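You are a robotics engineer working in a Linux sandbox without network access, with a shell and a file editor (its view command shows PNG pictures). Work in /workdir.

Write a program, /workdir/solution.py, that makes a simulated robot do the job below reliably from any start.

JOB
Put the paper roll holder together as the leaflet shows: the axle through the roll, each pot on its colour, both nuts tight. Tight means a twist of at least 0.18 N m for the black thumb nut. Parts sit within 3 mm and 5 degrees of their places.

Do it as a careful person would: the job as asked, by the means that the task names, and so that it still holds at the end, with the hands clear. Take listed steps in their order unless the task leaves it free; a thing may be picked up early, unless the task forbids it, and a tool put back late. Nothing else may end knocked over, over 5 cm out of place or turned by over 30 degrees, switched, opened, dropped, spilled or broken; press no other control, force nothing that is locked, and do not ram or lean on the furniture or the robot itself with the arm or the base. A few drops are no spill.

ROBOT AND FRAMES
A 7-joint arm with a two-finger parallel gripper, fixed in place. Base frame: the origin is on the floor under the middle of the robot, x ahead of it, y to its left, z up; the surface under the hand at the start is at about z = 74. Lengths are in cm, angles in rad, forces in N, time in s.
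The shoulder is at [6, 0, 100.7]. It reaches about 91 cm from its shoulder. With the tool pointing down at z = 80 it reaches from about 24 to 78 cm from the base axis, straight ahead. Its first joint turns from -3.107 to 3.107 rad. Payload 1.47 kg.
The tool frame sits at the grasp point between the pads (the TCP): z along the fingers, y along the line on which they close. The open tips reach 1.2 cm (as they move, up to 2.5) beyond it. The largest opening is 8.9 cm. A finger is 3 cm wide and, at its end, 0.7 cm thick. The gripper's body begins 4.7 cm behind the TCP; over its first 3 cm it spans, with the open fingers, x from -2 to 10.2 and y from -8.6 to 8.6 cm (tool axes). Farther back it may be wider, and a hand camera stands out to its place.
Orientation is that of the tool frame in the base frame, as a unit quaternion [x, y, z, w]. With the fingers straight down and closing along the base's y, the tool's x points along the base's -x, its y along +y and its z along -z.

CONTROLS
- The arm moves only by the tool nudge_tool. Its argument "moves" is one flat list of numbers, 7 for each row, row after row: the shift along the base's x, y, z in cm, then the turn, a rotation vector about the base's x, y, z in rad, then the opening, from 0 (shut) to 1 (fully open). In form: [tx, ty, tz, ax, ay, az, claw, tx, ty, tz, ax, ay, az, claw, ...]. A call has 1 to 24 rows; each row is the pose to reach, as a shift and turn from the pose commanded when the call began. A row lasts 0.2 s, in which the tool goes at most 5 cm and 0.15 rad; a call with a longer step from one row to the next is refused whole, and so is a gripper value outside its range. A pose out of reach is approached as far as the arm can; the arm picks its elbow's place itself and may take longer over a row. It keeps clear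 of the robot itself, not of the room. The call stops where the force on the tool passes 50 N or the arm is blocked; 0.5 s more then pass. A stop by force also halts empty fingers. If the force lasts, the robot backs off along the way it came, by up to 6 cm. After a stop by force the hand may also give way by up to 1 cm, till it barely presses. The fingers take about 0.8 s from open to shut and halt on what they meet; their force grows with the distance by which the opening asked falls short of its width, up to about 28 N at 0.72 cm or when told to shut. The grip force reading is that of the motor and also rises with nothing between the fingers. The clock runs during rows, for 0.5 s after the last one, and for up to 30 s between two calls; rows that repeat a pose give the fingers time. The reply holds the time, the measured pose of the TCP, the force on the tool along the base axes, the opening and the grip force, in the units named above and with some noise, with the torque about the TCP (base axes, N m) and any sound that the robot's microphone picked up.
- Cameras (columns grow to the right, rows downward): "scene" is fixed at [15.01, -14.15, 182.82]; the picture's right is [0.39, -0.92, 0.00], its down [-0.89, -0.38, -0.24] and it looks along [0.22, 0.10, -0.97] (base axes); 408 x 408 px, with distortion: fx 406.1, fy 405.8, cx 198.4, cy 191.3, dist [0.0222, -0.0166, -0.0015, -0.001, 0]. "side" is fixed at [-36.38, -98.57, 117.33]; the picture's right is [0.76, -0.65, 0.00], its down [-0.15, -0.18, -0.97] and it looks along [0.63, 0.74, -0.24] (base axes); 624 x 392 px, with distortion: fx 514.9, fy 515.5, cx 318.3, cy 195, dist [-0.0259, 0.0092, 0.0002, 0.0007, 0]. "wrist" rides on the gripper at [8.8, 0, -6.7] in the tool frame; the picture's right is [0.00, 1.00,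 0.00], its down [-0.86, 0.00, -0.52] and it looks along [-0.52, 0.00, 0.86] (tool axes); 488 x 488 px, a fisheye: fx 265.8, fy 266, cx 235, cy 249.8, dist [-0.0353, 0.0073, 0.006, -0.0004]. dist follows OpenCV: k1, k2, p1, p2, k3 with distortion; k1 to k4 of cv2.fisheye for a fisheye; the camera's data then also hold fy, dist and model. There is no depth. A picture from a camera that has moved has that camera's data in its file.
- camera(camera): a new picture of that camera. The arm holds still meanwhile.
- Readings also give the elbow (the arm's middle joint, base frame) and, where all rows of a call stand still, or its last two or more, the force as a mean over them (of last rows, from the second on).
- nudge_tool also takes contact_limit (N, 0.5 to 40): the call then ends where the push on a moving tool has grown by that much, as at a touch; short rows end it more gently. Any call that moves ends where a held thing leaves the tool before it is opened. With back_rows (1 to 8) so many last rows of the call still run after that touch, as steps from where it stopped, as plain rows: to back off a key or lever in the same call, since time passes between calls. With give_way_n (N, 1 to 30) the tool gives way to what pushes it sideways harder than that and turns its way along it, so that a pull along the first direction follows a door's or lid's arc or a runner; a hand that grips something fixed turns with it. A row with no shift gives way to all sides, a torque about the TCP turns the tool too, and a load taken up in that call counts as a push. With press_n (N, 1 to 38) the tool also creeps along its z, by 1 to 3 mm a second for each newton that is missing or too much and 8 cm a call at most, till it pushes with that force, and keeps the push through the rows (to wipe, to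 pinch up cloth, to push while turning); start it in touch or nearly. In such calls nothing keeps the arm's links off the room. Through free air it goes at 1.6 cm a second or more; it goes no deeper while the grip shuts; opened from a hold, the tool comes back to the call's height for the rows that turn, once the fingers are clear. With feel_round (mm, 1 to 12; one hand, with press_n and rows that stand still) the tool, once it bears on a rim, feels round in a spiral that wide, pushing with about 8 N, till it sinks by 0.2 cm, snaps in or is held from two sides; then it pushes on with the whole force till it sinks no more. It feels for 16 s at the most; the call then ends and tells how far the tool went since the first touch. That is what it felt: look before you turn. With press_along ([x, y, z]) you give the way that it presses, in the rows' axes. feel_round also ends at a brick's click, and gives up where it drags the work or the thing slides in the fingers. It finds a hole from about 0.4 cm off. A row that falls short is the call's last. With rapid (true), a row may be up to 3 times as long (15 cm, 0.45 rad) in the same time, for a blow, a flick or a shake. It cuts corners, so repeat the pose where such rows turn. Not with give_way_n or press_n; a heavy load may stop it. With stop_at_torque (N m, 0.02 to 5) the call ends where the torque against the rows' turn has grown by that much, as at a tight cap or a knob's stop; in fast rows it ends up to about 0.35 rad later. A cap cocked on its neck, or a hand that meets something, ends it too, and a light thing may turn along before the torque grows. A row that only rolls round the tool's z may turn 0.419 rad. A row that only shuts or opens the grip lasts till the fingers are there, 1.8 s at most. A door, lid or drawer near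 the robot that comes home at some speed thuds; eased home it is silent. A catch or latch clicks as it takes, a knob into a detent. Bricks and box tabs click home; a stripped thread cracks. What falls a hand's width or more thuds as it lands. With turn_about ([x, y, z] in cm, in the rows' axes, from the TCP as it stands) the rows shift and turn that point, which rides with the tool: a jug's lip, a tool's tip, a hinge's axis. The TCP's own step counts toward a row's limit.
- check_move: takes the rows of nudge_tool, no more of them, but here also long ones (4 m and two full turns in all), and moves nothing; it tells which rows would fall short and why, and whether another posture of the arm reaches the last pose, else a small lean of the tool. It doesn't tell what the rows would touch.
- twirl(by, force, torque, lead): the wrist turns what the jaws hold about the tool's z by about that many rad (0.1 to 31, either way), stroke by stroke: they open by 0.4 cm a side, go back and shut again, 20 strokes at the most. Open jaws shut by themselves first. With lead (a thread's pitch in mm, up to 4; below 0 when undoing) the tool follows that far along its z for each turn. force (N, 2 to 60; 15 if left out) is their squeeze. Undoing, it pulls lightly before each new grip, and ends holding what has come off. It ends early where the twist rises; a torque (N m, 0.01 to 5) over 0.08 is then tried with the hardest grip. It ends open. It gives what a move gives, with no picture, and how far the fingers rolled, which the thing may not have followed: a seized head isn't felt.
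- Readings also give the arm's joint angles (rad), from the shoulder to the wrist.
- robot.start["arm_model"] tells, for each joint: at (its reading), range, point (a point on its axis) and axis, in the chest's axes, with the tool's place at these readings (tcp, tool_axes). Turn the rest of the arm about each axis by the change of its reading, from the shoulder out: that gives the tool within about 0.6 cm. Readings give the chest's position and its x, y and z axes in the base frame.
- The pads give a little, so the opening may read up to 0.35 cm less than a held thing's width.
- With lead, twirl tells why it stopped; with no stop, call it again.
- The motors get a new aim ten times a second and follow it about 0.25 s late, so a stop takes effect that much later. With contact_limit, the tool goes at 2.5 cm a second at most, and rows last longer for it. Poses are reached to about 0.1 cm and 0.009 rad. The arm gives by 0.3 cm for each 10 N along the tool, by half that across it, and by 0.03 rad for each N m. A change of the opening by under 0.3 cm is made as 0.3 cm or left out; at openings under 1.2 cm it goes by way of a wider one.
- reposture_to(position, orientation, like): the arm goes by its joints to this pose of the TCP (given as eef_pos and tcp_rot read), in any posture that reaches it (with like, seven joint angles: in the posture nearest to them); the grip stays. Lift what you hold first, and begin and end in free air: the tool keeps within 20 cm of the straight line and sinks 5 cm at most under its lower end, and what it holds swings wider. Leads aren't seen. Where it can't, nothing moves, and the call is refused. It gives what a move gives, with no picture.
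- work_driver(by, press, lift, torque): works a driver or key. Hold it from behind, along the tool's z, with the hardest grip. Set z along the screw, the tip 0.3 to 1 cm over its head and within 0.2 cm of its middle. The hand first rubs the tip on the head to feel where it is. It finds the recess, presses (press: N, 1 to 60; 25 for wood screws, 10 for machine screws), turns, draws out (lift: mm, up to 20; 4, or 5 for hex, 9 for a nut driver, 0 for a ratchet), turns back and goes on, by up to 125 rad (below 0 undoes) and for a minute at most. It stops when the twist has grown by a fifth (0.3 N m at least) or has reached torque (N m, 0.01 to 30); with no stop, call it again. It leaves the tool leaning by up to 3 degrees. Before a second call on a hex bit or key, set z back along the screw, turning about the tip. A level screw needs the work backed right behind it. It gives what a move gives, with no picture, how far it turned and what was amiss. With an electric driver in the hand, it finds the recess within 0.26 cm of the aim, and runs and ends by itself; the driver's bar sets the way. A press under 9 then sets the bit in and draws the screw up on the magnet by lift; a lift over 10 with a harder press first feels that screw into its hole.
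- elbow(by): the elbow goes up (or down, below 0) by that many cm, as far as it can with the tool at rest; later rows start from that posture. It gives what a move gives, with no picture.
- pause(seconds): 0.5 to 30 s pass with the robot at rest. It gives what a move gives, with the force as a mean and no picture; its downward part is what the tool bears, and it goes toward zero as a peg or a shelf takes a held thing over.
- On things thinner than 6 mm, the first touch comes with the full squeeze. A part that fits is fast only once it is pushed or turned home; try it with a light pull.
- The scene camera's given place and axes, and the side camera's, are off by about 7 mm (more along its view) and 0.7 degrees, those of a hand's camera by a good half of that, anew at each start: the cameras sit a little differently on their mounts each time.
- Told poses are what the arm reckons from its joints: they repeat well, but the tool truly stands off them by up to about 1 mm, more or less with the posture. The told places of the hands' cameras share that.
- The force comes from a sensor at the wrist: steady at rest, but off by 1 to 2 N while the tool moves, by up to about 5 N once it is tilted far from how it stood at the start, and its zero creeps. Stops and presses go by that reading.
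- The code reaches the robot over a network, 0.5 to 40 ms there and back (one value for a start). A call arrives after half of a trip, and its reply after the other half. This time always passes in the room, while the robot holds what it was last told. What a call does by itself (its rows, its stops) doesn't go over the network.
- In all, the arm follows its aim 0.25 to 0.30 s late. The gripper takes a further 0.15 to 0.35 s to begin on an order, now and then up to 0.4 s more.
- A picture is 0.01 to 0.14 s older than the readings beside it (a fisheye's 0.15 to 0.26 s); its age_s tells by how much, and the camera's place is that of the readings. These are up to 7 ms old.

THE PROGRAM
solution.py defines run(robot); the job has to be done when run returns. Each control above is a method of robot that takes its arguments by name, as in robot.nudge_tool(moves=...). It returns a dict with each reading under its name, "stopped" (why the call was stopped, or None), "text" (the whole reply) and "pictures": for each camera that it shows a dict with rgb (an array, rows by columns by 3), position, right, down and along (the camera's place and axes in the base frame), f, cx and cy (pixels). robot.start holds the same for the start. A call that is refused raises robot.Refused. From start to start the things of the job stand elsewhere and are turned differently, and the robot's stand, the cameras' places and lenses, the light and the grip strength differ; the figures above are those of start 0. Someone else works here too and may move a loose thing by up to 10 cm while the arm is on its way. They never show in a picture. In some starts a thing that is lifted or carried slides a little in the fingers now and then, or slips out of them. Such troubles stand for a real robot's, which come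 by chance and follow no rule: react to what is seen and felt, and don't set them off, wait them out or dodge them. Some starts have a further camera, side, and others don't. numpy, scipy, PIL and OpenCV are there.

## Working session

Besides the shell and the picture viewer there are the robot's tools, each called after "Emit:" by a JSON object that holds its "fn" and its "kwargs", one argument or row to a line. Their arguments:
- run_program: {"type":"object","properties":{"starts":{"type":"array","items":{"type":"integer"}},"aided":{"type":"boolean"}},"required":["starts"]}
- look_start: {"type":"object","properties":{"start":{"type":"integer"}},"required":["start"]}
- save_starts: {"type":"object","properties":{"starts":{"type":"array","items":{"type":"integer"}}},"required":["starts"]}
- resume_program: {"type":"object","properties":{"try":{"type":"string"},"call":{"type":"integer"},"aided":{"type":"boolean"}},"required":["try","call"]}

Start 0 reads:
time: 0.0
eef_pos: [31.06, 38.95, 99.58]
tcp_rot: [-0.001, 1.0, 0.0, -0.001]
contact_force: [0.0, 0.0, 0.0]
moment: [0.0, 0.0, 0.0]
opening: 8.88
gripper_force: 0.2
joint angles: [0.97, -0.038, 0.028, 2.002, 0.002, 1.18, -2.145]
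elbow: [8.2, 3.5, 130.2]
chest position: [0.01, -0.01, 100.71]
chest axes: [[1.0, 0.0004, 0.0], [-0.0004, 1.0, 0.0], [0.0, 0.0, 1.0]]
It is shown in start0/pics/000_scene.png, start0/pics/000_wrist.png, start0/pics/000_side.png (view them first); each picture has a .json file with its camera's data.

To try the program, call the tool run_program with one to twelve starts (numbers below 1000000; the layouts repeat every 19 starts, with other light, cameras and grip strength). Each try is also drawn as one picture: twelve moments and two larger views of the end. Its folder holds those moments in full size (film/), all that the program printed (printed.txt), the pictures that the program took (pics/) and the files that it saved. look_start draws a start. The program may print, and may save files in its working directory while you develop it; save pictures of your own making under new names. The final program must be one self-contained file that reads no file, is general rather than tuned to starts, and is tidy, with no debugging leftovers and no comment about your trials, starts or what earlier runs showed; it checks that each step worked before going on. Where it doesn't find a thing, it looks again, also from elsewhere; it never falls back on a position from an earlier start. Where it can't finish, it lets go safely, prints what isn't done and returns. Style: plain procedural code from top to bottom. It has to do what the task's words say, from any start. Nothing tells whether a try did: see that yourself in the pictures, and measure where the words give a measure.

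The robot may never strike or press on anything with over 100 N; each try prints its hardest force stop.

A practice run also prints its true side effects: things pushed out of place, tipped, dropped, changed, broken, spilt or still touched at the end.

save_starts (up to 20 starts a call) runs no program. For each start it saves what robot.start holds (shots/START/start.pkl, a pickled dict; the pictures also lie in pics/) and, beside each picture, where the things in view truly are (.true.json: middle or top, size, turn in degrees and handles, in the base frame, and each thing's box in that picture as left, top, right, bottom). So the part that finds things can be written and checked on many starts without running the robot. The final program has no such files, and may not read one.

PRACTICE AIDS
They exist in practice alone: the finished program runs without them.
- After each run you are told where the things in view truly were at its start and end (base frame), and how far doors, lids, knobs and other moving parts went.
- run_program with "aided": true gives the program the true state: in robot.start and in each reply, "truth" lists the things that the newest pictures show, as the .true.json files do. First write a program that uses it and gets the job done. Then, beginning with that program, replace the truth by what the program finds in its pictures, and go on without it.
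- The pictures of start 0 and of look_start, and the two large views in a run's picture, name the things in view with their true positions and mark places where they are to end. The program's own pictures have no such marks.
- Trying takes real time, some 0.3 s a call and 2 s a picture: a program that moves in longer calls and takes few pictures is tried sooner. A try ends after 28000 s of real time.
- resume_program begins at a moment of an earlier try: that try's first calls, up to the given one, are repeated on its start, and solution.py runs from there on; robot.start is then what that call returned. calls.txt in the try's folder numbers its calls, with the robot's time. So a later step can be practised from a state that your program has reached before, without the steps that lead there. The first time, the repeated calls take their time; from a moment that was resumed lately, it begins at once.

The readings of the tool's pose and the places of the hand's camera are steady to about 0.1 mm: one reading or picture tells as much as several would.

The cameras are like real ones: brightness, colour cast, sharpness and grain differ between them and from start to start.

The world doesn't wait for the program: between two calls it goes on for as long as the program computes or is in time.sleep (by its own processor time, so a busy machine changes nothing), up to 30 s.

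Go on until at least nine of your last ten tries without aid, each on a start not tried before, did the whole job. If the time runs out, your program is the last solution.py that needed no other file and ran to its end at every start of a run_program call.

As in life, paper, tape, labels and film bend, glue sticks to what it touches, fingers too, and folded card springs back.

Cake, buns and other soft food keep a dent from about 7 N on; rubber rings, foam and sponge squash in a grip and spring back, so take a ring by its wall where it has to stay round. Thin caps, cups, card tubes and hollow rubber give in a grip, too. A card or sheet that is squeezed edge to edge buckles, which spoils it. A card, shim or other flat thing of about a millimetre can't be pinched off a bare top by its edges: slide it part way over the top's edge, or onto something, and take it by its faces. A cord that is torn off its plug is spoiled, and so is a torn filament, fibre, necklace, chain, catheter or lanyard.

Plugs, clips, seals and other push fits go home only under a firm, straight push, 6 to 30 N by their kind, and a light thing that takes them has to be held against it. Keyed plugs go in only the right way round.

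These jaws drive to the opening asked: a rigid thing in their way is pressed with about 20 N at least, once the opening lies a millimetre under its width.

```bash
cd /workdir; ls -laR . | head -60; cat start0/pics/*.json; nproc; python3 -c "import cv2, scipy, numpy; print(cv2.__version__, scipy.__version__, numpy.__version__)"
```

```text
.:
total 16
drwxr-xr-x  4 agent agent 4096 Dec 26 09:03 .
drwxr-xr-x 22 root  root  4096 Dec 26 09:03 ..
drwxr-xr-x  2 agent agent 4096 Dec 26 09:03 pics
drwxr-xr-x  3 agent agent 4096 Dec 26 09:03 start0

./pics:
total 8
drwxr-xr-x 2 agent agent 4096 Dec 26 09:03 .
drwxr-xr-x 4 agent agent 4096 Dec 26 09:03 ..

./start0:
total 12
drwxr-xr-x 3 agent agent 4096 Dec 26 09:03 .
drwxr-xr-x 4 agent agent 4096 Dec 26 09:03 ..
drwxr-xr-x 2 agent agent 4096 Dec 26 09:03 pics

./start0/pics:
total 952
drwxr-xr-x 2 agent agent   4096 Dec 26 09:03 .
drwxr-xr-x 3 agent agent   4096 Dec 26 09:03 ..
-rw-r--r-- 1 agent agent    275 Jan  1  1970 000_scene.json
-rw-r--r-- 1 agent agent 266330 Jan  1  1970 000_scene.png
-rw-r--r-- 1 agent agent    274 Jan  1  1970 000_side.json
-rw-r--r-- 1 agent agent 304649 Jan  1  1970 000_side.png
-rw-r--r-- 1 agent agent    265 Jan  1  1970 000_wrist.json
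-rw-r--r-- 1 agent agent 373867 Jan  1  1970 000_wrist.png
{"position": [15.01, -14.15, 182.82], "right": [0.3942, -0.919, 0.0], "down": [-0.8918, -0.3825, -0.2418], "along": [0.2222, 0.0953, -0.9703], "f": 406.1, "cx": 198.4, "cy": 191.3, "fy": 405.8, "dist": [0.0222, -0.0166, -0.0015, -0.001, 0], "model": "radial", "age_s": 0.054}{"position": [-36.38, -98.57, 117.33], "right": [0.7614, -0.6483, 0.0], "down": [-0.1533, -0.18, -0.9716], "along": [0.6299, 0.7398, -0.2364], "f": 514.9, "cx": 318.3, "cy": 195.0, "fy": 515.5, "dist": [-0.0259, 0.0092, 0.0002, 0.0007, 0], "model": "radial", "age_s": 0.078}{"position": [22.4, 38.95, 106.4], "right": [0.001, 1.0, -0.0002], "down": [0.857, -0.0008, 0.5153], "along": [0.5153, -0.0006, -0.857], "f": 265.8, "cx": 235.0, "cy": 249.8, "fy": 266.0, "dist": [-0.0353, 0.0073, 0.006, -0.0004], "model": "fisheye", "age_s": 0.23}2
4.12.0 1.16.1 2.3.5
```

View /workdir/start0/pics/000_scene.png

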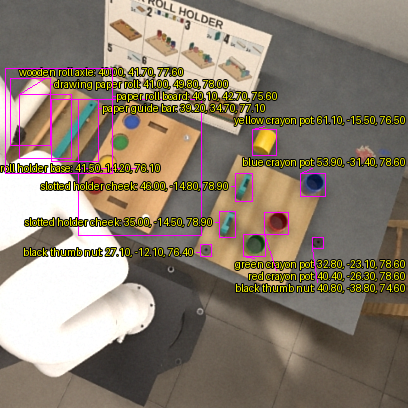

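View /workdir/start0/pics/000_wrist.png

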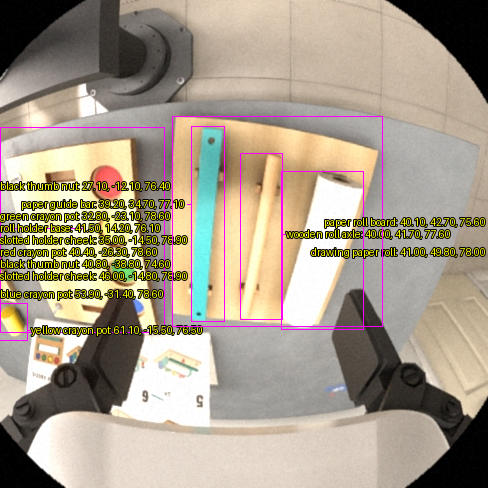

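View /workdir/start0/pics/000_side.png

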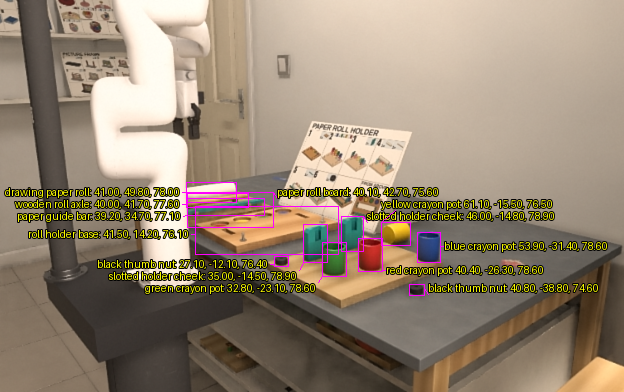

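Emit:
{"fn": "save_starts", "kwargs": {
  "starts": [0,1,2,3,4,5,6,7,8,9,10,11,12,13,14,15,16,17,18]
}}

```text
shots/0: start.pkl, pics/000_scene.true.json, pics/000_wrist.true.json, pics/000_side.true.json
shots/1: start.pkl, pics/000_scene.true.json, pics/000_wrist.true.json, pics/000_side.true.json
shots/2: start.pkl, pics/000_scene.true.json, pics/000_wrist.true.json, pics/000_side.true.json
shots/3: start.pkl, pics/000_scene.true.json, pics/000_wrist.true.json, pics/000_side.true.json
shots/4: start.pkl, pics/000_scene.true.json, pics/000_wrist.true.json, pics/000_side.true.json
shots/5: start.pkl, pics/000_scene.true.json, pics/000_wrist.true.json, pics/000_side.true.json
shots/6: start.pkl, pics/000_scene.true.json, pics/000_wrist.true.json, pics/000_side.true.json
shots/7: start.pkl, pics/000_scene.true.json, pics/000_wrist.true.json, pics/000_side.true.json
shots/8: start.pkl, pics/000_scene.true.json, pics/000_wrist.true.json, pics/000_side.true.json
shots/9: start.pkl, pics/000_scene.true.json, pics/000_wrist.true.json, pics/000_side.true.json
shots/10: start.pkl, pics/000_scene.true.json, pics/000_wrist.true.json, pics/000_side.true.json
shots/11: start.pkl, pics/000_scene.true.json, pics/000_wrist.true.json, pics/000_side.true.json
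shots/12: start.pkl, pics/000_scene.true.json, pics/000_wrist.true.json, pics/000_side.true.json
shots/13: start.pkl, pics/000_scene.true.json, pics/000_wrist.true.json, pics/000_side.true.json
shots/14: start.pkl, pics/000_scene.true.json, pics/000_wrist.true.json, pics/000_side.true.json
shots/15: start.pkl, pics/000_scene.true.json, pics/000_wrist.true.json, pics/000_side.true.json
shots/16: start.pkl, pics/000_scene.true.json, pics/000_wrist.true.json, pics/000_side.true.json
shots/17: start.pkl, pics/000_scene.true.json, pics/000_wrist.true.json, pics/000_side.true.json
shots/18: start.pkl, pics/000_scene.true.json, pics/000_wrist.true.json, pics/000_side.true.json
```

```bash
cd /workdir; ls -la shots/0 shots/0/pics; for f in shots/0/pics/*.true.json; do echo $f; cat $f; echo; done; python3 -c "
import pickle
d=pickle.load(open('shots/0/start.pkl','rb'))
for k,v in d.items():
    if k!='pictures': print(k, repr(v))
for k,v in d['pictures'].items():
    print(k, {a:(b if a!='rgb' else b.shape) for a,b in v.items()})
"; pip list 2>/dev/null
```

```text
shots/0:
total 1920
drwxr-xr-x  3 agent agent    4096 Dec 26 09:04 .
drwxr-xr-x 21 agent agent    4096 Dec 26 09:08 ..
drwxr-xr-x  2 agent agent    4096 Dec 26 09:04 pics
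-rw-r--r--  1 agent agent 1951027 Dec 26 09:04 start.pkl

shots/0/pics:
total 948
drwxr-xr-x 2 agent agent   4096 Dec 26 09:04 .
drwxr-xr-x 3 agent agent   4096 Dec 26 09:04 ..
-rw-r--r-- 1 agent agent    275 Jan  1  1970 000_scene.json
-rw-r--r-- 1 agent agent 259103 Jan  1  1970 000_scene.png
-rw-r--r-- 1 agent agent   2205 Jan  1  1970 000_scene.true.json
-rw-r--r-- 1 agent agent    274 Jan  1  1970 000_side.json
-rw-r--r-- 1 agent agent 297045 Jan  1  1970 000_side.png
-rw-r--r-- 1 agent agent   2219 Jan  1  1970 000_side.true.json
-rw-r--r-- 1 agent agent    265 Jan  1  1970 000_wrist.json
-rw-r--r-- 1 agent agent 375482 Jan  1  1970 000_wrist.png
-rw-r--r-- 1 agent agent   2214 Jan  1  1970 000_wrist.true.json
shots/0/pics/000_scene.true.json
{"time_s": 0.0, "things": [{"name": "roll holder base", "centre": [41.5, 14.2, 76.1], "size": [32.0, 23.0, 4.3], "yaw": -2.0, "tilt": 0, "foot_top_z": [74.0, 78.3], "box": [78, 99, 201, 235]}, {"name": "slotted holder cheek", "centre": [35.0, -14.5, 78.9], "size": [1.6, 5.6, 8.6], "yaw": -91.0, "tilt": 0, "foot_top_z": [74.6, 83.2], "box": [219, 211, 235, 237]}, {"name": "slotted holder cheek", "centre": [46.0, -14.8, 78.9], "size": [1.6, 5.6, 8.6], "yaw": -91.0, "tilt": 0, "foot_top_z": [74.6, 83.2], "box": [235, 173, 252, 201]}, {"name": "green crayon pot", "centre": [32.8, -23.1, 78.6], "size": [5.0, 5.0, 5.6], "yaw": 158.0, "tilt": 0, "foot_top_z": [75.8, 81.4], "box": [243, 234, 265, 256]}, {"name": "red crayon pot", "centre": [40.4, -26.3, 78.6], "size": [5.0, 5.0, 5.6], "yaw": -16.0, "tilt": 0, "foot_top_z": [75.8, 81.4], "box": [264, 212, 288, 234]}, {"name": "blue crayon pot", "centre": [53.9, -31.4, 78.6], "size": [5.0, 5.0, 5.6], "yaw": -171.0, "tilt": 0, "foot_top_z": [75.8, 81.4], "box": [300, 173, 325, 196]}, {"name":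 "yellow crayon pot", "centre": [61.1, -15.5, 76.5], "size": [5.0, 5.0, 5.6], "yaw": -93.0, "tilt": 90, "foot_top_z": [73.7, 79.2], "box": [252, 129, 276, 155]}, {"name": "drawing paper roll", "centre": [41.0, 49.8, 78.0], "size": [21.0, 5.6, 5.6], "yaw": -7.0, "tilt": 0, "foot_top_z": [75.2, 80.8], "box": [10, 78, 50, 145]}, {"name": "wooden roll axle", "centre": [40.0, 41.7, 77.6], "size": [23.8, 1.6, 1.6], "yaw": -7.0, "tilt": 0, "foot_top_z": [76.8, 78.4], "box": [19, 94, 71, 158]}, {"name": "paper guide bar", "centre": [39.2, 34.7, 77.1], "size": [28.0, 2.2, 1.0], "yaw": -7.0, "tilt": 0, "foot_top_z": [76.6, 77.6], "box": [51, 99, 98, 161]}, {"name": "black thumb nut", "centre": [27.1, -12.1, 76.4], "size": [2.8, 2.8, 1.3], "yaw": -133.0, "tilt": 0, "foot_top_z": [75.8, 77.1], "box": [200, 244, 211, 256]}, {"name": "black thumb nut", "centre": [40.8, -38.8, 74.6], "size": [2.8, 2.8, 1.3], "yaw": -48.0, "tilt": 180, "foot_top_z": [74.0, 75.3], "box": [312, 237, 323, 248]}, {"name": "paper roll board", "centre": [40.1, 42.7, 75.6], "size": [25.0, 30.0, 3.3], "yaw": -97.0, "tilt": 0, "foot_top_z": [74.0, 77.3], "box": [5, 68, 112, 173]}]}
shots/0/pics/000_side.true.json
{"time_s": 0.0, "things": [{"name": "roll holder base", "centre": [41.5, 14.2, 76.1], "size": [32.0, 23.0, 4.3], "yaw": -2.0, "tilt": 0, "foot_top_z": [74.0, 78.3], "box": [195, 206, 338, 254]}, {"name": "slotted holder cheek", "centre": [35.0, -14.5, 78.9], "size": [1.6, 5.6, 8.6], "yaw": -91.0, "tilt": 0, "foot_top_z": [74.6, 83.2], "box": [303, 224, 327, 262]}, {"name": "slotted holder cheek", "centre": [46.0, -14.8, 78.9], "size": [1.6, 5.6, 8.6], "yaw": -91.0, "tilt": 0, "foot_top_z": [74.6, 83.2], "box": [341, 216, 363, 251]}, {"name": "green crayon pot", "centre": [32.8, -23.1, 78.6], "size": [5.0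, 5.0, 5.6], "yaw": 158.0, "tilt": 0, "foot_top_z": [75.8, 81.4], "box": [322, 242, 346, 276]}, {"name": "red crayon pot", "centre": [40.4, -26.3, 78.6], "size": [5.0, 5.0, 5.6], "yaw": -16.0, "tilt": 0, "foot_top_z": [75.8, 81.4], "box": [358, 238, 382, 271]}, {"name": "blue crayon pot", "centre": [53.9, -31.4, 78.6], "size": [5.0, 5.0, 5.6], "yaw": -171.0, "tilt": 0, "foot_top_z": [75.8, 81.4], "box": [417, 232, 440, 262]}, {"name": "yellow crayon pot", "centre": [61.1, -15.5, 76.5], "size": [5.0, 5.0, 5.6], "yaw": -93.0, "tilt": 90, "foot_top_z": [73.7, 79.2], "box": [381, 222, 410, 245]}, {"name": "drawing paper roll", "centre": [41.0, 49.8, 78.0], "size": [21.0, 5.6, 5.6], "yaw": -7.0, "tilt": 0, "foot_top_z": [75.2, 80.8], "box": [186, 182, 236, 202]}, {"name": "wooden roll axle", "centre": [40.0, 41.7, 77.6], "size": [23.8, 1.6, 1.6], "yaw": -7.0, "tilt": 0, "foot_top_z": [76.8, 78.4], "box": [186, 193, 248, 207]}, {"name": "paper guide bar", "centre": [39.2, 34.7, 77.1], "size": [28.0, 2.2, 1.0], "yaw": -7.0, "tilt": 0, "foot_top_z": [76.6, 77.6], "box": [187, 198, 264, 215]}, {"name": "black thumb nut", "centre": [27.1, -12.1, 76.4], "size": [2.8, 2.8, 1.3], "yaw": -133.0, "tilt": 0, "foot_top_z": [75.8, 77.1], "box": [274, 256, 288, 266]}, {"name": "black thumb nut", "centre": [40.8, -38.8, 74.6], "size": [2.8, 2.8, 1.3], "yaw": -48.0, "tilt": 180, "foot_top_z": [74.0, 75.3], "box": [409, 284, 424, 295]}, {"name": "paper roll board", "centre": [40.1, 42.7, 75.6], "size": [25.0, 30.0, 3.3], "yaw": -97.0, "tilt": 0, "foot_top_z": [74.0, 77.3], "box": [187, 192, 273, 227]}]}
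shots/0/pics/000_wrist.true.json
{"time_s": 0.0, "things": [{"name": "roll holder base", "centre": [41.5, 14.2, 76.1], "size": [32.0, 23.0, 4.3], "yaw": -2.0, "tilt": 0, "foot_top_z": [74.0, 78.3], "box": [0, 127, 164, 332]}, {"name": "slotted holder cheek", "centre": [35.0, -14.5, 78.9], "size": [1.6, 5.6, 8.6], "yaw": -91.0, "tilt": 0, "foot_top_z": [74.6, 83.2], "box": [-60, 206, -22, 251]}, {"name": "slotted holder cheek", "centre": [46.0, -14.8, 78.9], "size": [1.6, 5.6, 8.6], "yaw": -91.0, "tilt": 0, "foot_top_z": [74.6, 83.2], "box": [-40, 256, -3, 302]}, {"name": "green crayon pot", "centre": [32.8, -23.1, 78.6], "size": [5.0, 5.0, 5.6], "yaw": 158.0, "tilt": 0, "foot_top_z": [75.8, 81.4], "box": [-60, 202, -44, 235]}, {"name": "red crayon pot", "centre": [40.4, -26.3, 78.6], "size": [5.0, 5.0, 5.6], "yaw": -16.0, "tilt": 0, "foot_top_z": [75.8, 81.4], "box": [-60, 240, -38, 270]}, {"name": "blue crayon pot", "centre": [53.9, -31.4, 78.6], "size": [5.0, 5.0, 5.6], "yaw": -171.0, "tilt": 0, "foot_top_z": [75.8, 81.4], "box": [-50, 280, -23, 315]}, {"name": "yellow crayon pot", "centre": [61.1, -15.5, 76.5], "size": [5.0, 5.0, 5.6], "yaw": -93.0, "tilt": 90, "foot_top_z": [73.7, 79.2], "box": [-2, 303, 27, 340]}, {"name": "drawing paper roll", "centre": [41.0, 49.8, 78.0], "size": [21.0, 5.6, 5.6], "yaw": -7.0, "tilt": 0, "foot_top_z": [75.2, 80.8], "box": [281, 171, 363, 329]}, {"name": "wooden roll axle", "centre": [40.0, 41.7, 77.6], "size": [23.8, 1.6, 1.6], "yaw": -7.0, "tilt": 0, "foot_top_z": [76.8, 78.4], "box": [240, 153, 282, 319]}, {"name": "paper guide bar", "centre": [39.2, 34.7, 77.1], "size": [28.0, 2.2, 1.0], "yaw": -7.0, "tilt": 0, "foot_top_z": [76.6, 77.6], "box": [191, 126, 224, 321]}, {"name": "black thumb nut", "centre": [27.1, -12.1, 76.4], "size":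 [2.8, 2.8, 1.3], "yaw": -133.0, "tilt": 0, "foot_top_z": [75.8, 77.1], "box": [-46, 174, -31, 195]}, {"name": "black thumb nut", "centre": [40.8, -38.8, 74.6], "size": [2.8, 2.8, 1.3], "yaw": -48.0, "tilt": 180, "foot_top_z": [74.0, 75.3], "box": [-60, 239, -58, 245]}, {"name": "paper roll board", "centre": [40.1, 42.7, 75.6], "size": [25.0, 30.0, 3.3], "yaw": -97.0, "tilt": 0, "foot_top_z": [74.0, 77.3], "box": [172, 116, 382, 326]}]}
stopped None
text 'time: 0.0\neef_pos: [31.06, 38.95, 99.58]\ntcp_rot: [-0.001, 1.0, 0.0, -0.001]\ncontact_force: [0.0, 0.0, 0.0]\nmoment: [0.0, 0.0, 0.0]\nopening: 8.88\ngripper_force: 0.2\njoint angles: [0.97, -0.038, 0.028, 2.002, 0.002, 1.18, -2.145]\nelbow: [8.2, 3.5, 130.2]\nchest position: [0.01, -0.01, 100.71]\nchest axes: [[1.0, 0.0004, 0.0], [-0.0004, 1.0, 0.0], [0.0, 0.0, 1.0]]'
time 0.0
eef_pos [31.06, 38.95, 99.58]
tcp_rot [-0.001, 1.0, 0.0, -0.001]
contact_force [0.0, 0.0, 0.0]
moment [0.0, 0.0, 0.0]
opening 8.88
gripper_force 0.2
joint angles [0.97, -0.038, 0.028, 2.002, 0.002, 1.18, -2.145]
elbow [8.2, 3.5, 130.2]
chest position [0.01, -0.01, 100.71]
chest axes [[1.0, 0.0004, 0.0], [-0.0004, 1.0, 0.0], [0.0, 0.0, 1.0]]
arm_model {'at': [0.9697, -0.0384, 0.02775, 2.00119, 0.00192, 1.17949, -2.14536], 'range': [[-3.05433, 3.05433], [-2.02458, 2.05949], [-3.05433, 3.05433], [-0.05236, 3.15905], [-3.05433, 3.05433], [-1.65806, 3.10669], [-3.05433, 3.05433]], 'point': [[6.0, 0.0, 0.0], [6.0, 0.0, 0.0], [5.37, -0.93, 29.28], [8.21, 3.48, 29.48], [26.99, 32.56, 23.55], [26.99, 32.56, 23.55], [31.11, 38.93, 13.85]], 'axis': [[0.0, 0.0, 1.0], [-0.8247, 0.5655, 0.0], [-0.0217, -0.0316, 0.9993], [-0.8401, 0.5424, -0.0011], [0.5016, 0.7761, -0.3822], [-0.8397, 0.543, 0.0007], [-0.0011, -0.0004, -1.0]], 'slides': [False, False, False,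 False, False, False, False], 'tcp': [31.09, 38.93, -1.13], 'tool_axes': [[-1.0, -0.0005, 0.0011], [-0.0005, 1.0, -0.0004], [-0.0011, -0.0004, -1.0]]}
scene {'position': array([ 15.01, -14.15, 182.82]), 'right': array([ 0.3942, -0.919 ,  0.    ]), 'down': array([-0.8918, -0.3825, -0.2418]), 'along': array([ 0.2222,  0.0953, -0.9703]), 'f': 406.1, 'cx': 198.4, 'cy': 191.3, 'fy': 405.8, 'dist': array([ 0.0222, -0.0166, -0.0015, -0.001 ,  0.    ]), 'model': 'radial', 'age_s': 0.054, 'rgb': (408, 408, 3)}
wrist {'position': array([ 22.4 ,  38.95, 106.4 ]), 'right': array([ 1.e-03,  1.e+00, -2.e-04]), 'down': array([ 8.570e-01, -8.000e-04,  5.153e-01]), 'along': array([ 5.153e-01, -6.000e-04, -8.570e-01]), 'f': 265.8, 'cx': 235.0, 'cy': 249.8, 'fy': 266.0, 'dist': array([-0.0353,  0.0073,  0.006 , -0.0004]), 'model': 'fisheye', 'age_s': 0.23, 'rgb': (488, 488, 3)}
side {'position': array([-36.38, -98.57, 117.33]), 'right': array([ 0.7614, -0.6483,  0.    ]), 'down': array([-0.1533, -0.18  , -0.9716]), 'along': array([ 0.6299,  0.7398, -0.2364]), 'f': 514.9, 'cx': 318.3, 'cy': 195.0, 'fy': 515.5, 'dist': array([-0.0259,  0.0092,  0.0002,  0.0007,  0.    ]), 'model': 'radial', 'age_s': 0.078, 'rgb': (392, 624, 3)}
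```

```bash
cd /workdir; mkdir -p v; cat > mont.py <<'E'
import cv2, numpy as np, sys
def mont(files,out,cols,scale=1.0,labels=None):
    ims=[cv2.imread(f) if isinstance(f,str) else f for f in files]
    ims=[cv2.resize(i,None,fx=scale,fy=scale,interpolation=cv2.INTER_CUBIC if scale>1 else cv2.INTER_AREA) for i in ims]
    h=max(i.shape[0] for i in ims); w=max(i.shape[1] for i in ims)
    rows=(len(ims)+cols-1)//cols
    M=np.zeros((rows*h,cols*w,3),np.uint8)
    for k,i in enumerate(ims):
        i=i.copy()
        if labels: cv2.putText(i,str(labels[k]),(3,15),0,0.5,(0,0,255),2)
        M[k//cols*h:k//cols*h+i.shape[0],k%cols*w:k%cols*w+i.shape[1]]=i
    cv2.imwrite(out,M)
E
python3 -c "
from mont import *
mont(['shots/%d/pics/000_scene.png'%i for i in range(10)],'v/a.png',4,1,list(range(10)))
mont(['shots/%d/pics/000_scene.png'%i for i in range(10,19)],'v/b.png',4,1,list(range(10,19)))
im=cv2.imread('shots/0/pics/000_scene.png')
cv2.imwrite('v/c.png',cv2.resize(im[0:290,0:400],None,fx=3.5,fy=3.5,interpolation=cv2.INTER_CUBIC))
"
python3 - <<'E'
import json,glob
for s in range(19):
    T={}
    for c in ['scene','wrist','side']:
        try: d=json.load(open(f'/workdir/shots/{s}/pics/000_{c}.true.json'))
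        except: continue
        for t in d['things']:
            T[(t['name'],tuple(t['centre']))]=t
    print(s,' | '.join(f"{t['name'].replace('crayon pot','').replace('slotted holder ','').replace('black thumb ','').replace('roll holder ','').replace('drawing paper ','').replace('wooden roll ','').replace('paper guide ','').replace('paper roll ','').strip()} {t['centre'][0]},{t['centre'][1]},{t['centre'][2]} y{t['yaw']:.0f}"+(f" T{t['tilt']}" if t['tilt'] else '') for t in T.values()))
E
```

```text
0 base 41.5,14.2,76.1 y-2 | cheek 35.0,-14.5,78.9 y-91 | cheek 46.0,-14.8,78.9 y-91 | green 32.8,-23.1,78.6 y158 | red 40.4,-26.3,78.6 y-16 | blue 53.9,-31.4,78.6 y-171 | yellow 61.1,-15.5,76.5 y-93 T90 | roll 41.0,49.8,78.0 y-7 | axle 40.0,41.7,77.6 y-7 | bar 39.2,34.7,77.1 y-7 | nut 27.1,-12.1,76.4 y-133 | nut 40.8,-38.8,74.6 y-48 T180 | board 40.1,42.7,75.6 y-97
1 base 42.2,2.6,76.1 y-97 | cheek 40.2,-24.0,78.9 y-84 | cheek 51.2,-22.9,78.9 y-84 | green 42.0,-33.8,78.6 y-19 | red 47.2,-50.4,76.5 y-179 T90 | blue 56.6,-29.5,78.6 y-170 | yellow 59.2,-39.6,78.6 y-82 | roll 50.7,45.4,78.0 y1 | axle 50.8,37.2,77.6 y1 | bar 50.9,30.2,77.1 y1 | nut 33.3,-26.4,76.4 y116 | nut 33.7,-42.2,76.4 y-58 | holder parts board 46.0,-30.9,74.9 y-84
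2 base 32.2,45.5,76.1 y53 | cheek 47.4,22.5,78.9 y-46 | cheek 55.3,30.2,78.9 y-46 | green 45.3,36.9,76.5 y45 T90 | red 58.8,11.7,78.6 y62 | blue 64.2,30.3,78.6 y169 | yellow 68.3,22.1,78.6 y-34 | roll 8.0,74.3,78.0 y46 | axle 13.9,68.6,77.6 y46 | bar 19.0,63.8,77.1 y46 | nut 47.9,15.4,76.4 y-73 | nut 53.4,2.4,76.4 y-78 | holder parts board 56.2,20.6,74.9 y-46
3 base 46.3,11.3,76.1 y-91 | cheek 36.5,-16.2,78.9 y-92 | cheek 47.5,-16.6,78.9 y-92 | green 40.5,-22.7,78.6 y-7 | red 42.4,-35.7,78.6 y-121 | blue 52.1,-23.1,78.6 y7 | yellow 50.7,-34.2,78.6 y14 | roll 42.7,50.8,78.0 y1 | axle 42.9,42.6,77.6 y1 | bar 43.0,35.6,77.1 y1 | nut 25.7,-11.2,75.5 y53 T59 | nut 28.6,-18.7,76.4 y-46 | board 42.8,43.6,75.6 y-89 | paper leaflet 70.2,10.1,87.3 y-93
4 base 25.7,42.2,76.1 y133 | cheek 42.9,20.1,78.9 y-40 | cheek 50.1,28.5,78.9 y-40 | green 57.6,-3.7,76.5 y-131 T90 | red 60.7,11.8,78.6 y138 | blue 52.1,36.7,78.6 y143 | yellow 71.1,26.2,77.5 y-7 T26 | roll 0.1,75.3,78.0 y41 | axle 5.5,69.2,77.6 y41 | bar 10.1,63.9,77.1 y41 | nut 45.3,5.9,76.4 y-74 | nut 43.8,15.4,76.4 y-139 | holder parts board 51.9,19.0,74.9 y-40 | paper leaflet 52.4,59.6,87.3 y-43
5 base 43.3,7.3,76.1 y88 | cheek 40.6,-18.8,78.9 y-85 | cheek 51.6,-17.8,78.9 y-85 | green 49.3,-23.5,78.6 y26 | red 35.6,-26.6,78.6 y95 | blue 61.7,-32.6,78.6 y46 | yellow 54.4,-33.3,78.6 y-85 | roll 45.3,50.4,78.0 y8 | axle 46.5,42.3,77.6 y8 | bar 47.5,35.3,77.1 y8 | nut 36.9,-34.3,76.4 y-54 | nut 27.8,-37.1,74.6 y-31 T180 | holder parts board 46.2,-25.8,74.9 y-85
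6 base 43.3,-2.6,76.1 y82 | cheek 40.3,-30.1,78.9 y-94 | cheek 51.3,-31.0,78.9 y-94 | green 31.9,-30.1,78.6 y134 | red 30.5,-43.0,78.6 y165 | blue 66.4,-36.2,76.5 y-86 T90 | yellow 65.6,-55.0,76.5 y-126 T90 | roll 47.9,39.0,78.0 y-4 | axle 47.3,30.8,77.6 y-4 | bar 46.8,23.9,77.1 y-4 | nut 50.4,-36.4,76.4 y-21 | nut 31.1,-48.9,76.4 y75 | holder parts board 44.7,-38.0,74.9 y-94
7 base 46.4,13.8,76.1 y-86 | cheek 39.2,-15.6,78.9 y-90 | cheek 50.2,-15.6,78.9 y-90 | green 31.1,-24.2,78.6 y-5 | red 47.5,-43.1,76.5 y5 T90 | blue 66.8,-33.7,76.5 y92 T90 | yellow 66.3,-17.4,76.5 y-84 T91 | roll 48.0,54.4,78.0 y-3 | axle 47.6,46.2,77.6 y-3 | bar 47.2,39.3,77.1 y-3 | nut 38.5,-35.1,76.4 y-112 | nut 49.7,-27.6,76.4 y-91 | holder parts board 44.1,-23.1,74.9 y-90
8 base 49.5,12.9,76.1 y-96 | cheek 41.7,-13.3,78.9 y-95 | cheek 52.7,-14.3,78.9 y-95 | green 33.2,-21.4,78.6 y-17 | red 42.8,-29.2,78.6 y-95 | blue 57.9,-22.4,78.6 y-10 | yellow 54.4,-34.4,78.6 y45 | roll 44.9,55.6,78.0 y7 | axle 46.0,47.5,77.6 y7 | bar 46.9,40.5,77.1 y7 | nut 29.1,-32.9,75.4 y177 T57 | nut 30.8,-10.5,75.4 y76 T90 | holder parts board 46.0,-21.2,74.9 y-95
9 base 41.4,13.5,76.1 y-90 | cheek 35.5,-10.7,78.9 y-91 | cheek 46.5,-10.9,78.9 y-91 | green 26.0,-11.5,78.6 y-49 | red 38.4,-22.8,78.6 y137 | blue 49.4,-17.4,78.6 y4 | yellow 51.8,-26.0,78.6 y150 | roll 41.3,53.3,78.0 y-5 | axle 40.5,45.1,77.6 y-5 | bar 39.9,38.1,77.1 y-5 | nut 32.3,-17.4,76.4 y-91 | nut 34.1,-6.0,76.4 y-101 | board 40.6,46.1,75.6 y-95
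10 base 29.7,42.1,76.1 y46 | cheek 41.4,22.1,78.9 y-44 | cheek 49.0,30.1,78.9 y-44 | green 35.8,16.2,78.6 y16 | red 53.4,24.9,78.6 y133 | blue 56.8,33.8,78.6 y103 | yellow 69.6,22.8,78.6 y15 | roll -2.7,77.1,78.0 y36 | axle 2.1,70.4,77.6 y36 | bar 6.2,64.8,77.1 y36 | nut 40.4,27.1,76.4 y-135 | nut 50.1,16.4,76.4 y102
11 base 29.6,38.8,76.1 y-47 | cheek 46.0,19.9,78.9 y-52 | cheek 54.7,26.7,78.9 y-52 | green 53.6,11.3,78.6 y117 | red 66.4,2.4,76.5 y-143 T91 | blue 72.8,31.5,76.5 y-56 T90 | yellow 74.4,20.9,77.5 y-132 T25 | roll 3.2,69.0,78.0 y50 | axle 9.5,63.7,77.6 y50 | bar 14.9,59.3,77.1 y50 | nut 54.8,2.6,76.4 y150 | nut 53.1,-5.0,74.6 y19 T180
12 base 31.7,49.8,76.1 y-46 | cheek 45.0,24.0,78.9 y-46 | cheek 52.9,31.7,78.9 y-46 | green 55.0,21.9,78.6 y-30 | red 60.0,12.0,78.6 y-8 | blue 71.7,29.4,77.5 y151 T26 | yellow 68.2,38.7,76.5 y130 T90 | roll 2.3,76.2,78.0 y52 | axle 8.7,71.2,77.6 y52 | bar 14.2,66.8,77.1 y52 | nut 63.4,17.9,76.4 y139 | nut 42.0,30.4,75.4 y-132 T90 | holder parts board 53.9,22.1,74.9 y-46
13 base 42.2,2.0,76.1 y-97 | cheek 41.6,-21.9,78.9 y-90 | cheek 52.6,-21.9,78.9 y-90 | green 49.6,-34.2,78.6 y10 | red 33.6,-41.4,78.6 y77 | blue 69.4,-29.4,76.5 y-88 T90 | yellow 60.0,-40.2,78.6 y20 | roll 48.3,42.1,78.0 y-3 | axle 47.9,33.9,77.6 y-3 | bar 47.6,26.9,77.1 y-3 | nut 31.8,-26.2,76.4 y139 | nut 31.7,-20.5,76.4 y101 | holder parts board 46.7,-29.4,74.9 y-90
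14 base 43.8,-0.7,76.1 y-91 | cheek 40.2,-31.0,78.9 y-92 | cheek 51.1,-31.4,78.9 y-92 | green 45.0,-42.1,78.6 y160 | red 40.6,-50.6,78.6 y-53 | blue 56.0,-40.4,78.6 y-173 | yellow 58.3,-49.1,78.6 y-24 | roll 48.1,38.5,78.0 y-7 | axle 47.1,30.4,77.6 y-7 | bar 46.2,23.5,77.1 y-7 | nut 41.7,-24.6,75.4 y-2 T90 | nut 33.5,-32.6,76.4 y-150 | paper leaflet 75.0,1.9,87.3 y-90 | board 47.2,31.4,75.6 y-97
15 base 47.6,4.5,76.1 y-85 | cheek 41.7,-21.5,78.9 y-91 | cheek 52.7,-21.6,78.9 y-91 | green 44.1,-29.0,78.6 y-91 | red 34.9,-29.9,78.6 y-90 | blue 59.9,-24.0,78.6 y-173 | yellow 57.5,-36.7,78.6 y-117 | roll 46.5,44.2,78.0 y4 | axle 47.0,36.1,77.6 y4 | bar 47.5,29.1,77.1 y4 | nut 52.2,-13.5,74.6 y167 T180 | nut 33.4,-18.3,76.4 y-123 | holder parts board 46.6,-29.0,74.9 y-91
16 base 44.5,13.0,76.1 y85 | cheek 41.8,-14.7,78.9 y-85 | cheek 52.8,-13.8,78.9 y-85 | green 45.0,-22.0,78.6 y-85 | red 47.4,-32.7,78.6 y-59 | blue 68.6,-16.3,76.5 y-68 T90 | yellow 66.2,-31.1,77.5 y21 T26 | roll 47.6,56.5,78.0 y-9 | axle 46.3,48.4,77.6 y-9 | bar 45.2,41.5,77.1 y-9 | nut 53.5,-20.3,76.4 y134 | nut 37.9,-27.9,76.4 y-69 | board 46.5,49.4,75.6 y-99
17 base 37.8,47.3,76.1 y-46 | cheek 49.0,21.4,78.9 y-41 | cheek 56.3,29.7,78.9 y-41 | green 55.6,19.8,78.6 y177 | red 68.0,1.8,76.5 y50 T90 | blue 61.0,36.2,78.6 y16 | yellow 69.7,29.7,78.6 y73 | roll 6.4,72.1,78.0 y51 | axle 12.7,66.9,77.6 y51 | bar 18.1,62.5,77.1 y51 | nut 47.1,14.1,76.4 y59 | nut 56.9,-1.0,75.4 y-13 T90
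18 base 30.2,40.8,76.1 y45 | cheek 43.9,19.2,78.9 y-37 | cheek 50.5,28.0,78.9 y-37 | green 52.1,19.5,78.6 y-65 | red 65.9,4.1,76.5 y55 T90 | blue 54.6,36.0,78.6 y152 | yellow 74.3,15.9,76.5 y-131 T90 | roll 5.4,67.0,78.0 y41 | axle 10.7,60.8,77.6 y41 | bar 15.3,55.5,77.1 y41 | nut 40.4,11.1,76.4 y48 | nut 45.4,9.3,76.4 y135 | holder parts board 52.9,18.7,74.9 y-37 | paper leaflet 52.8,60.3,87.3 y-45
```

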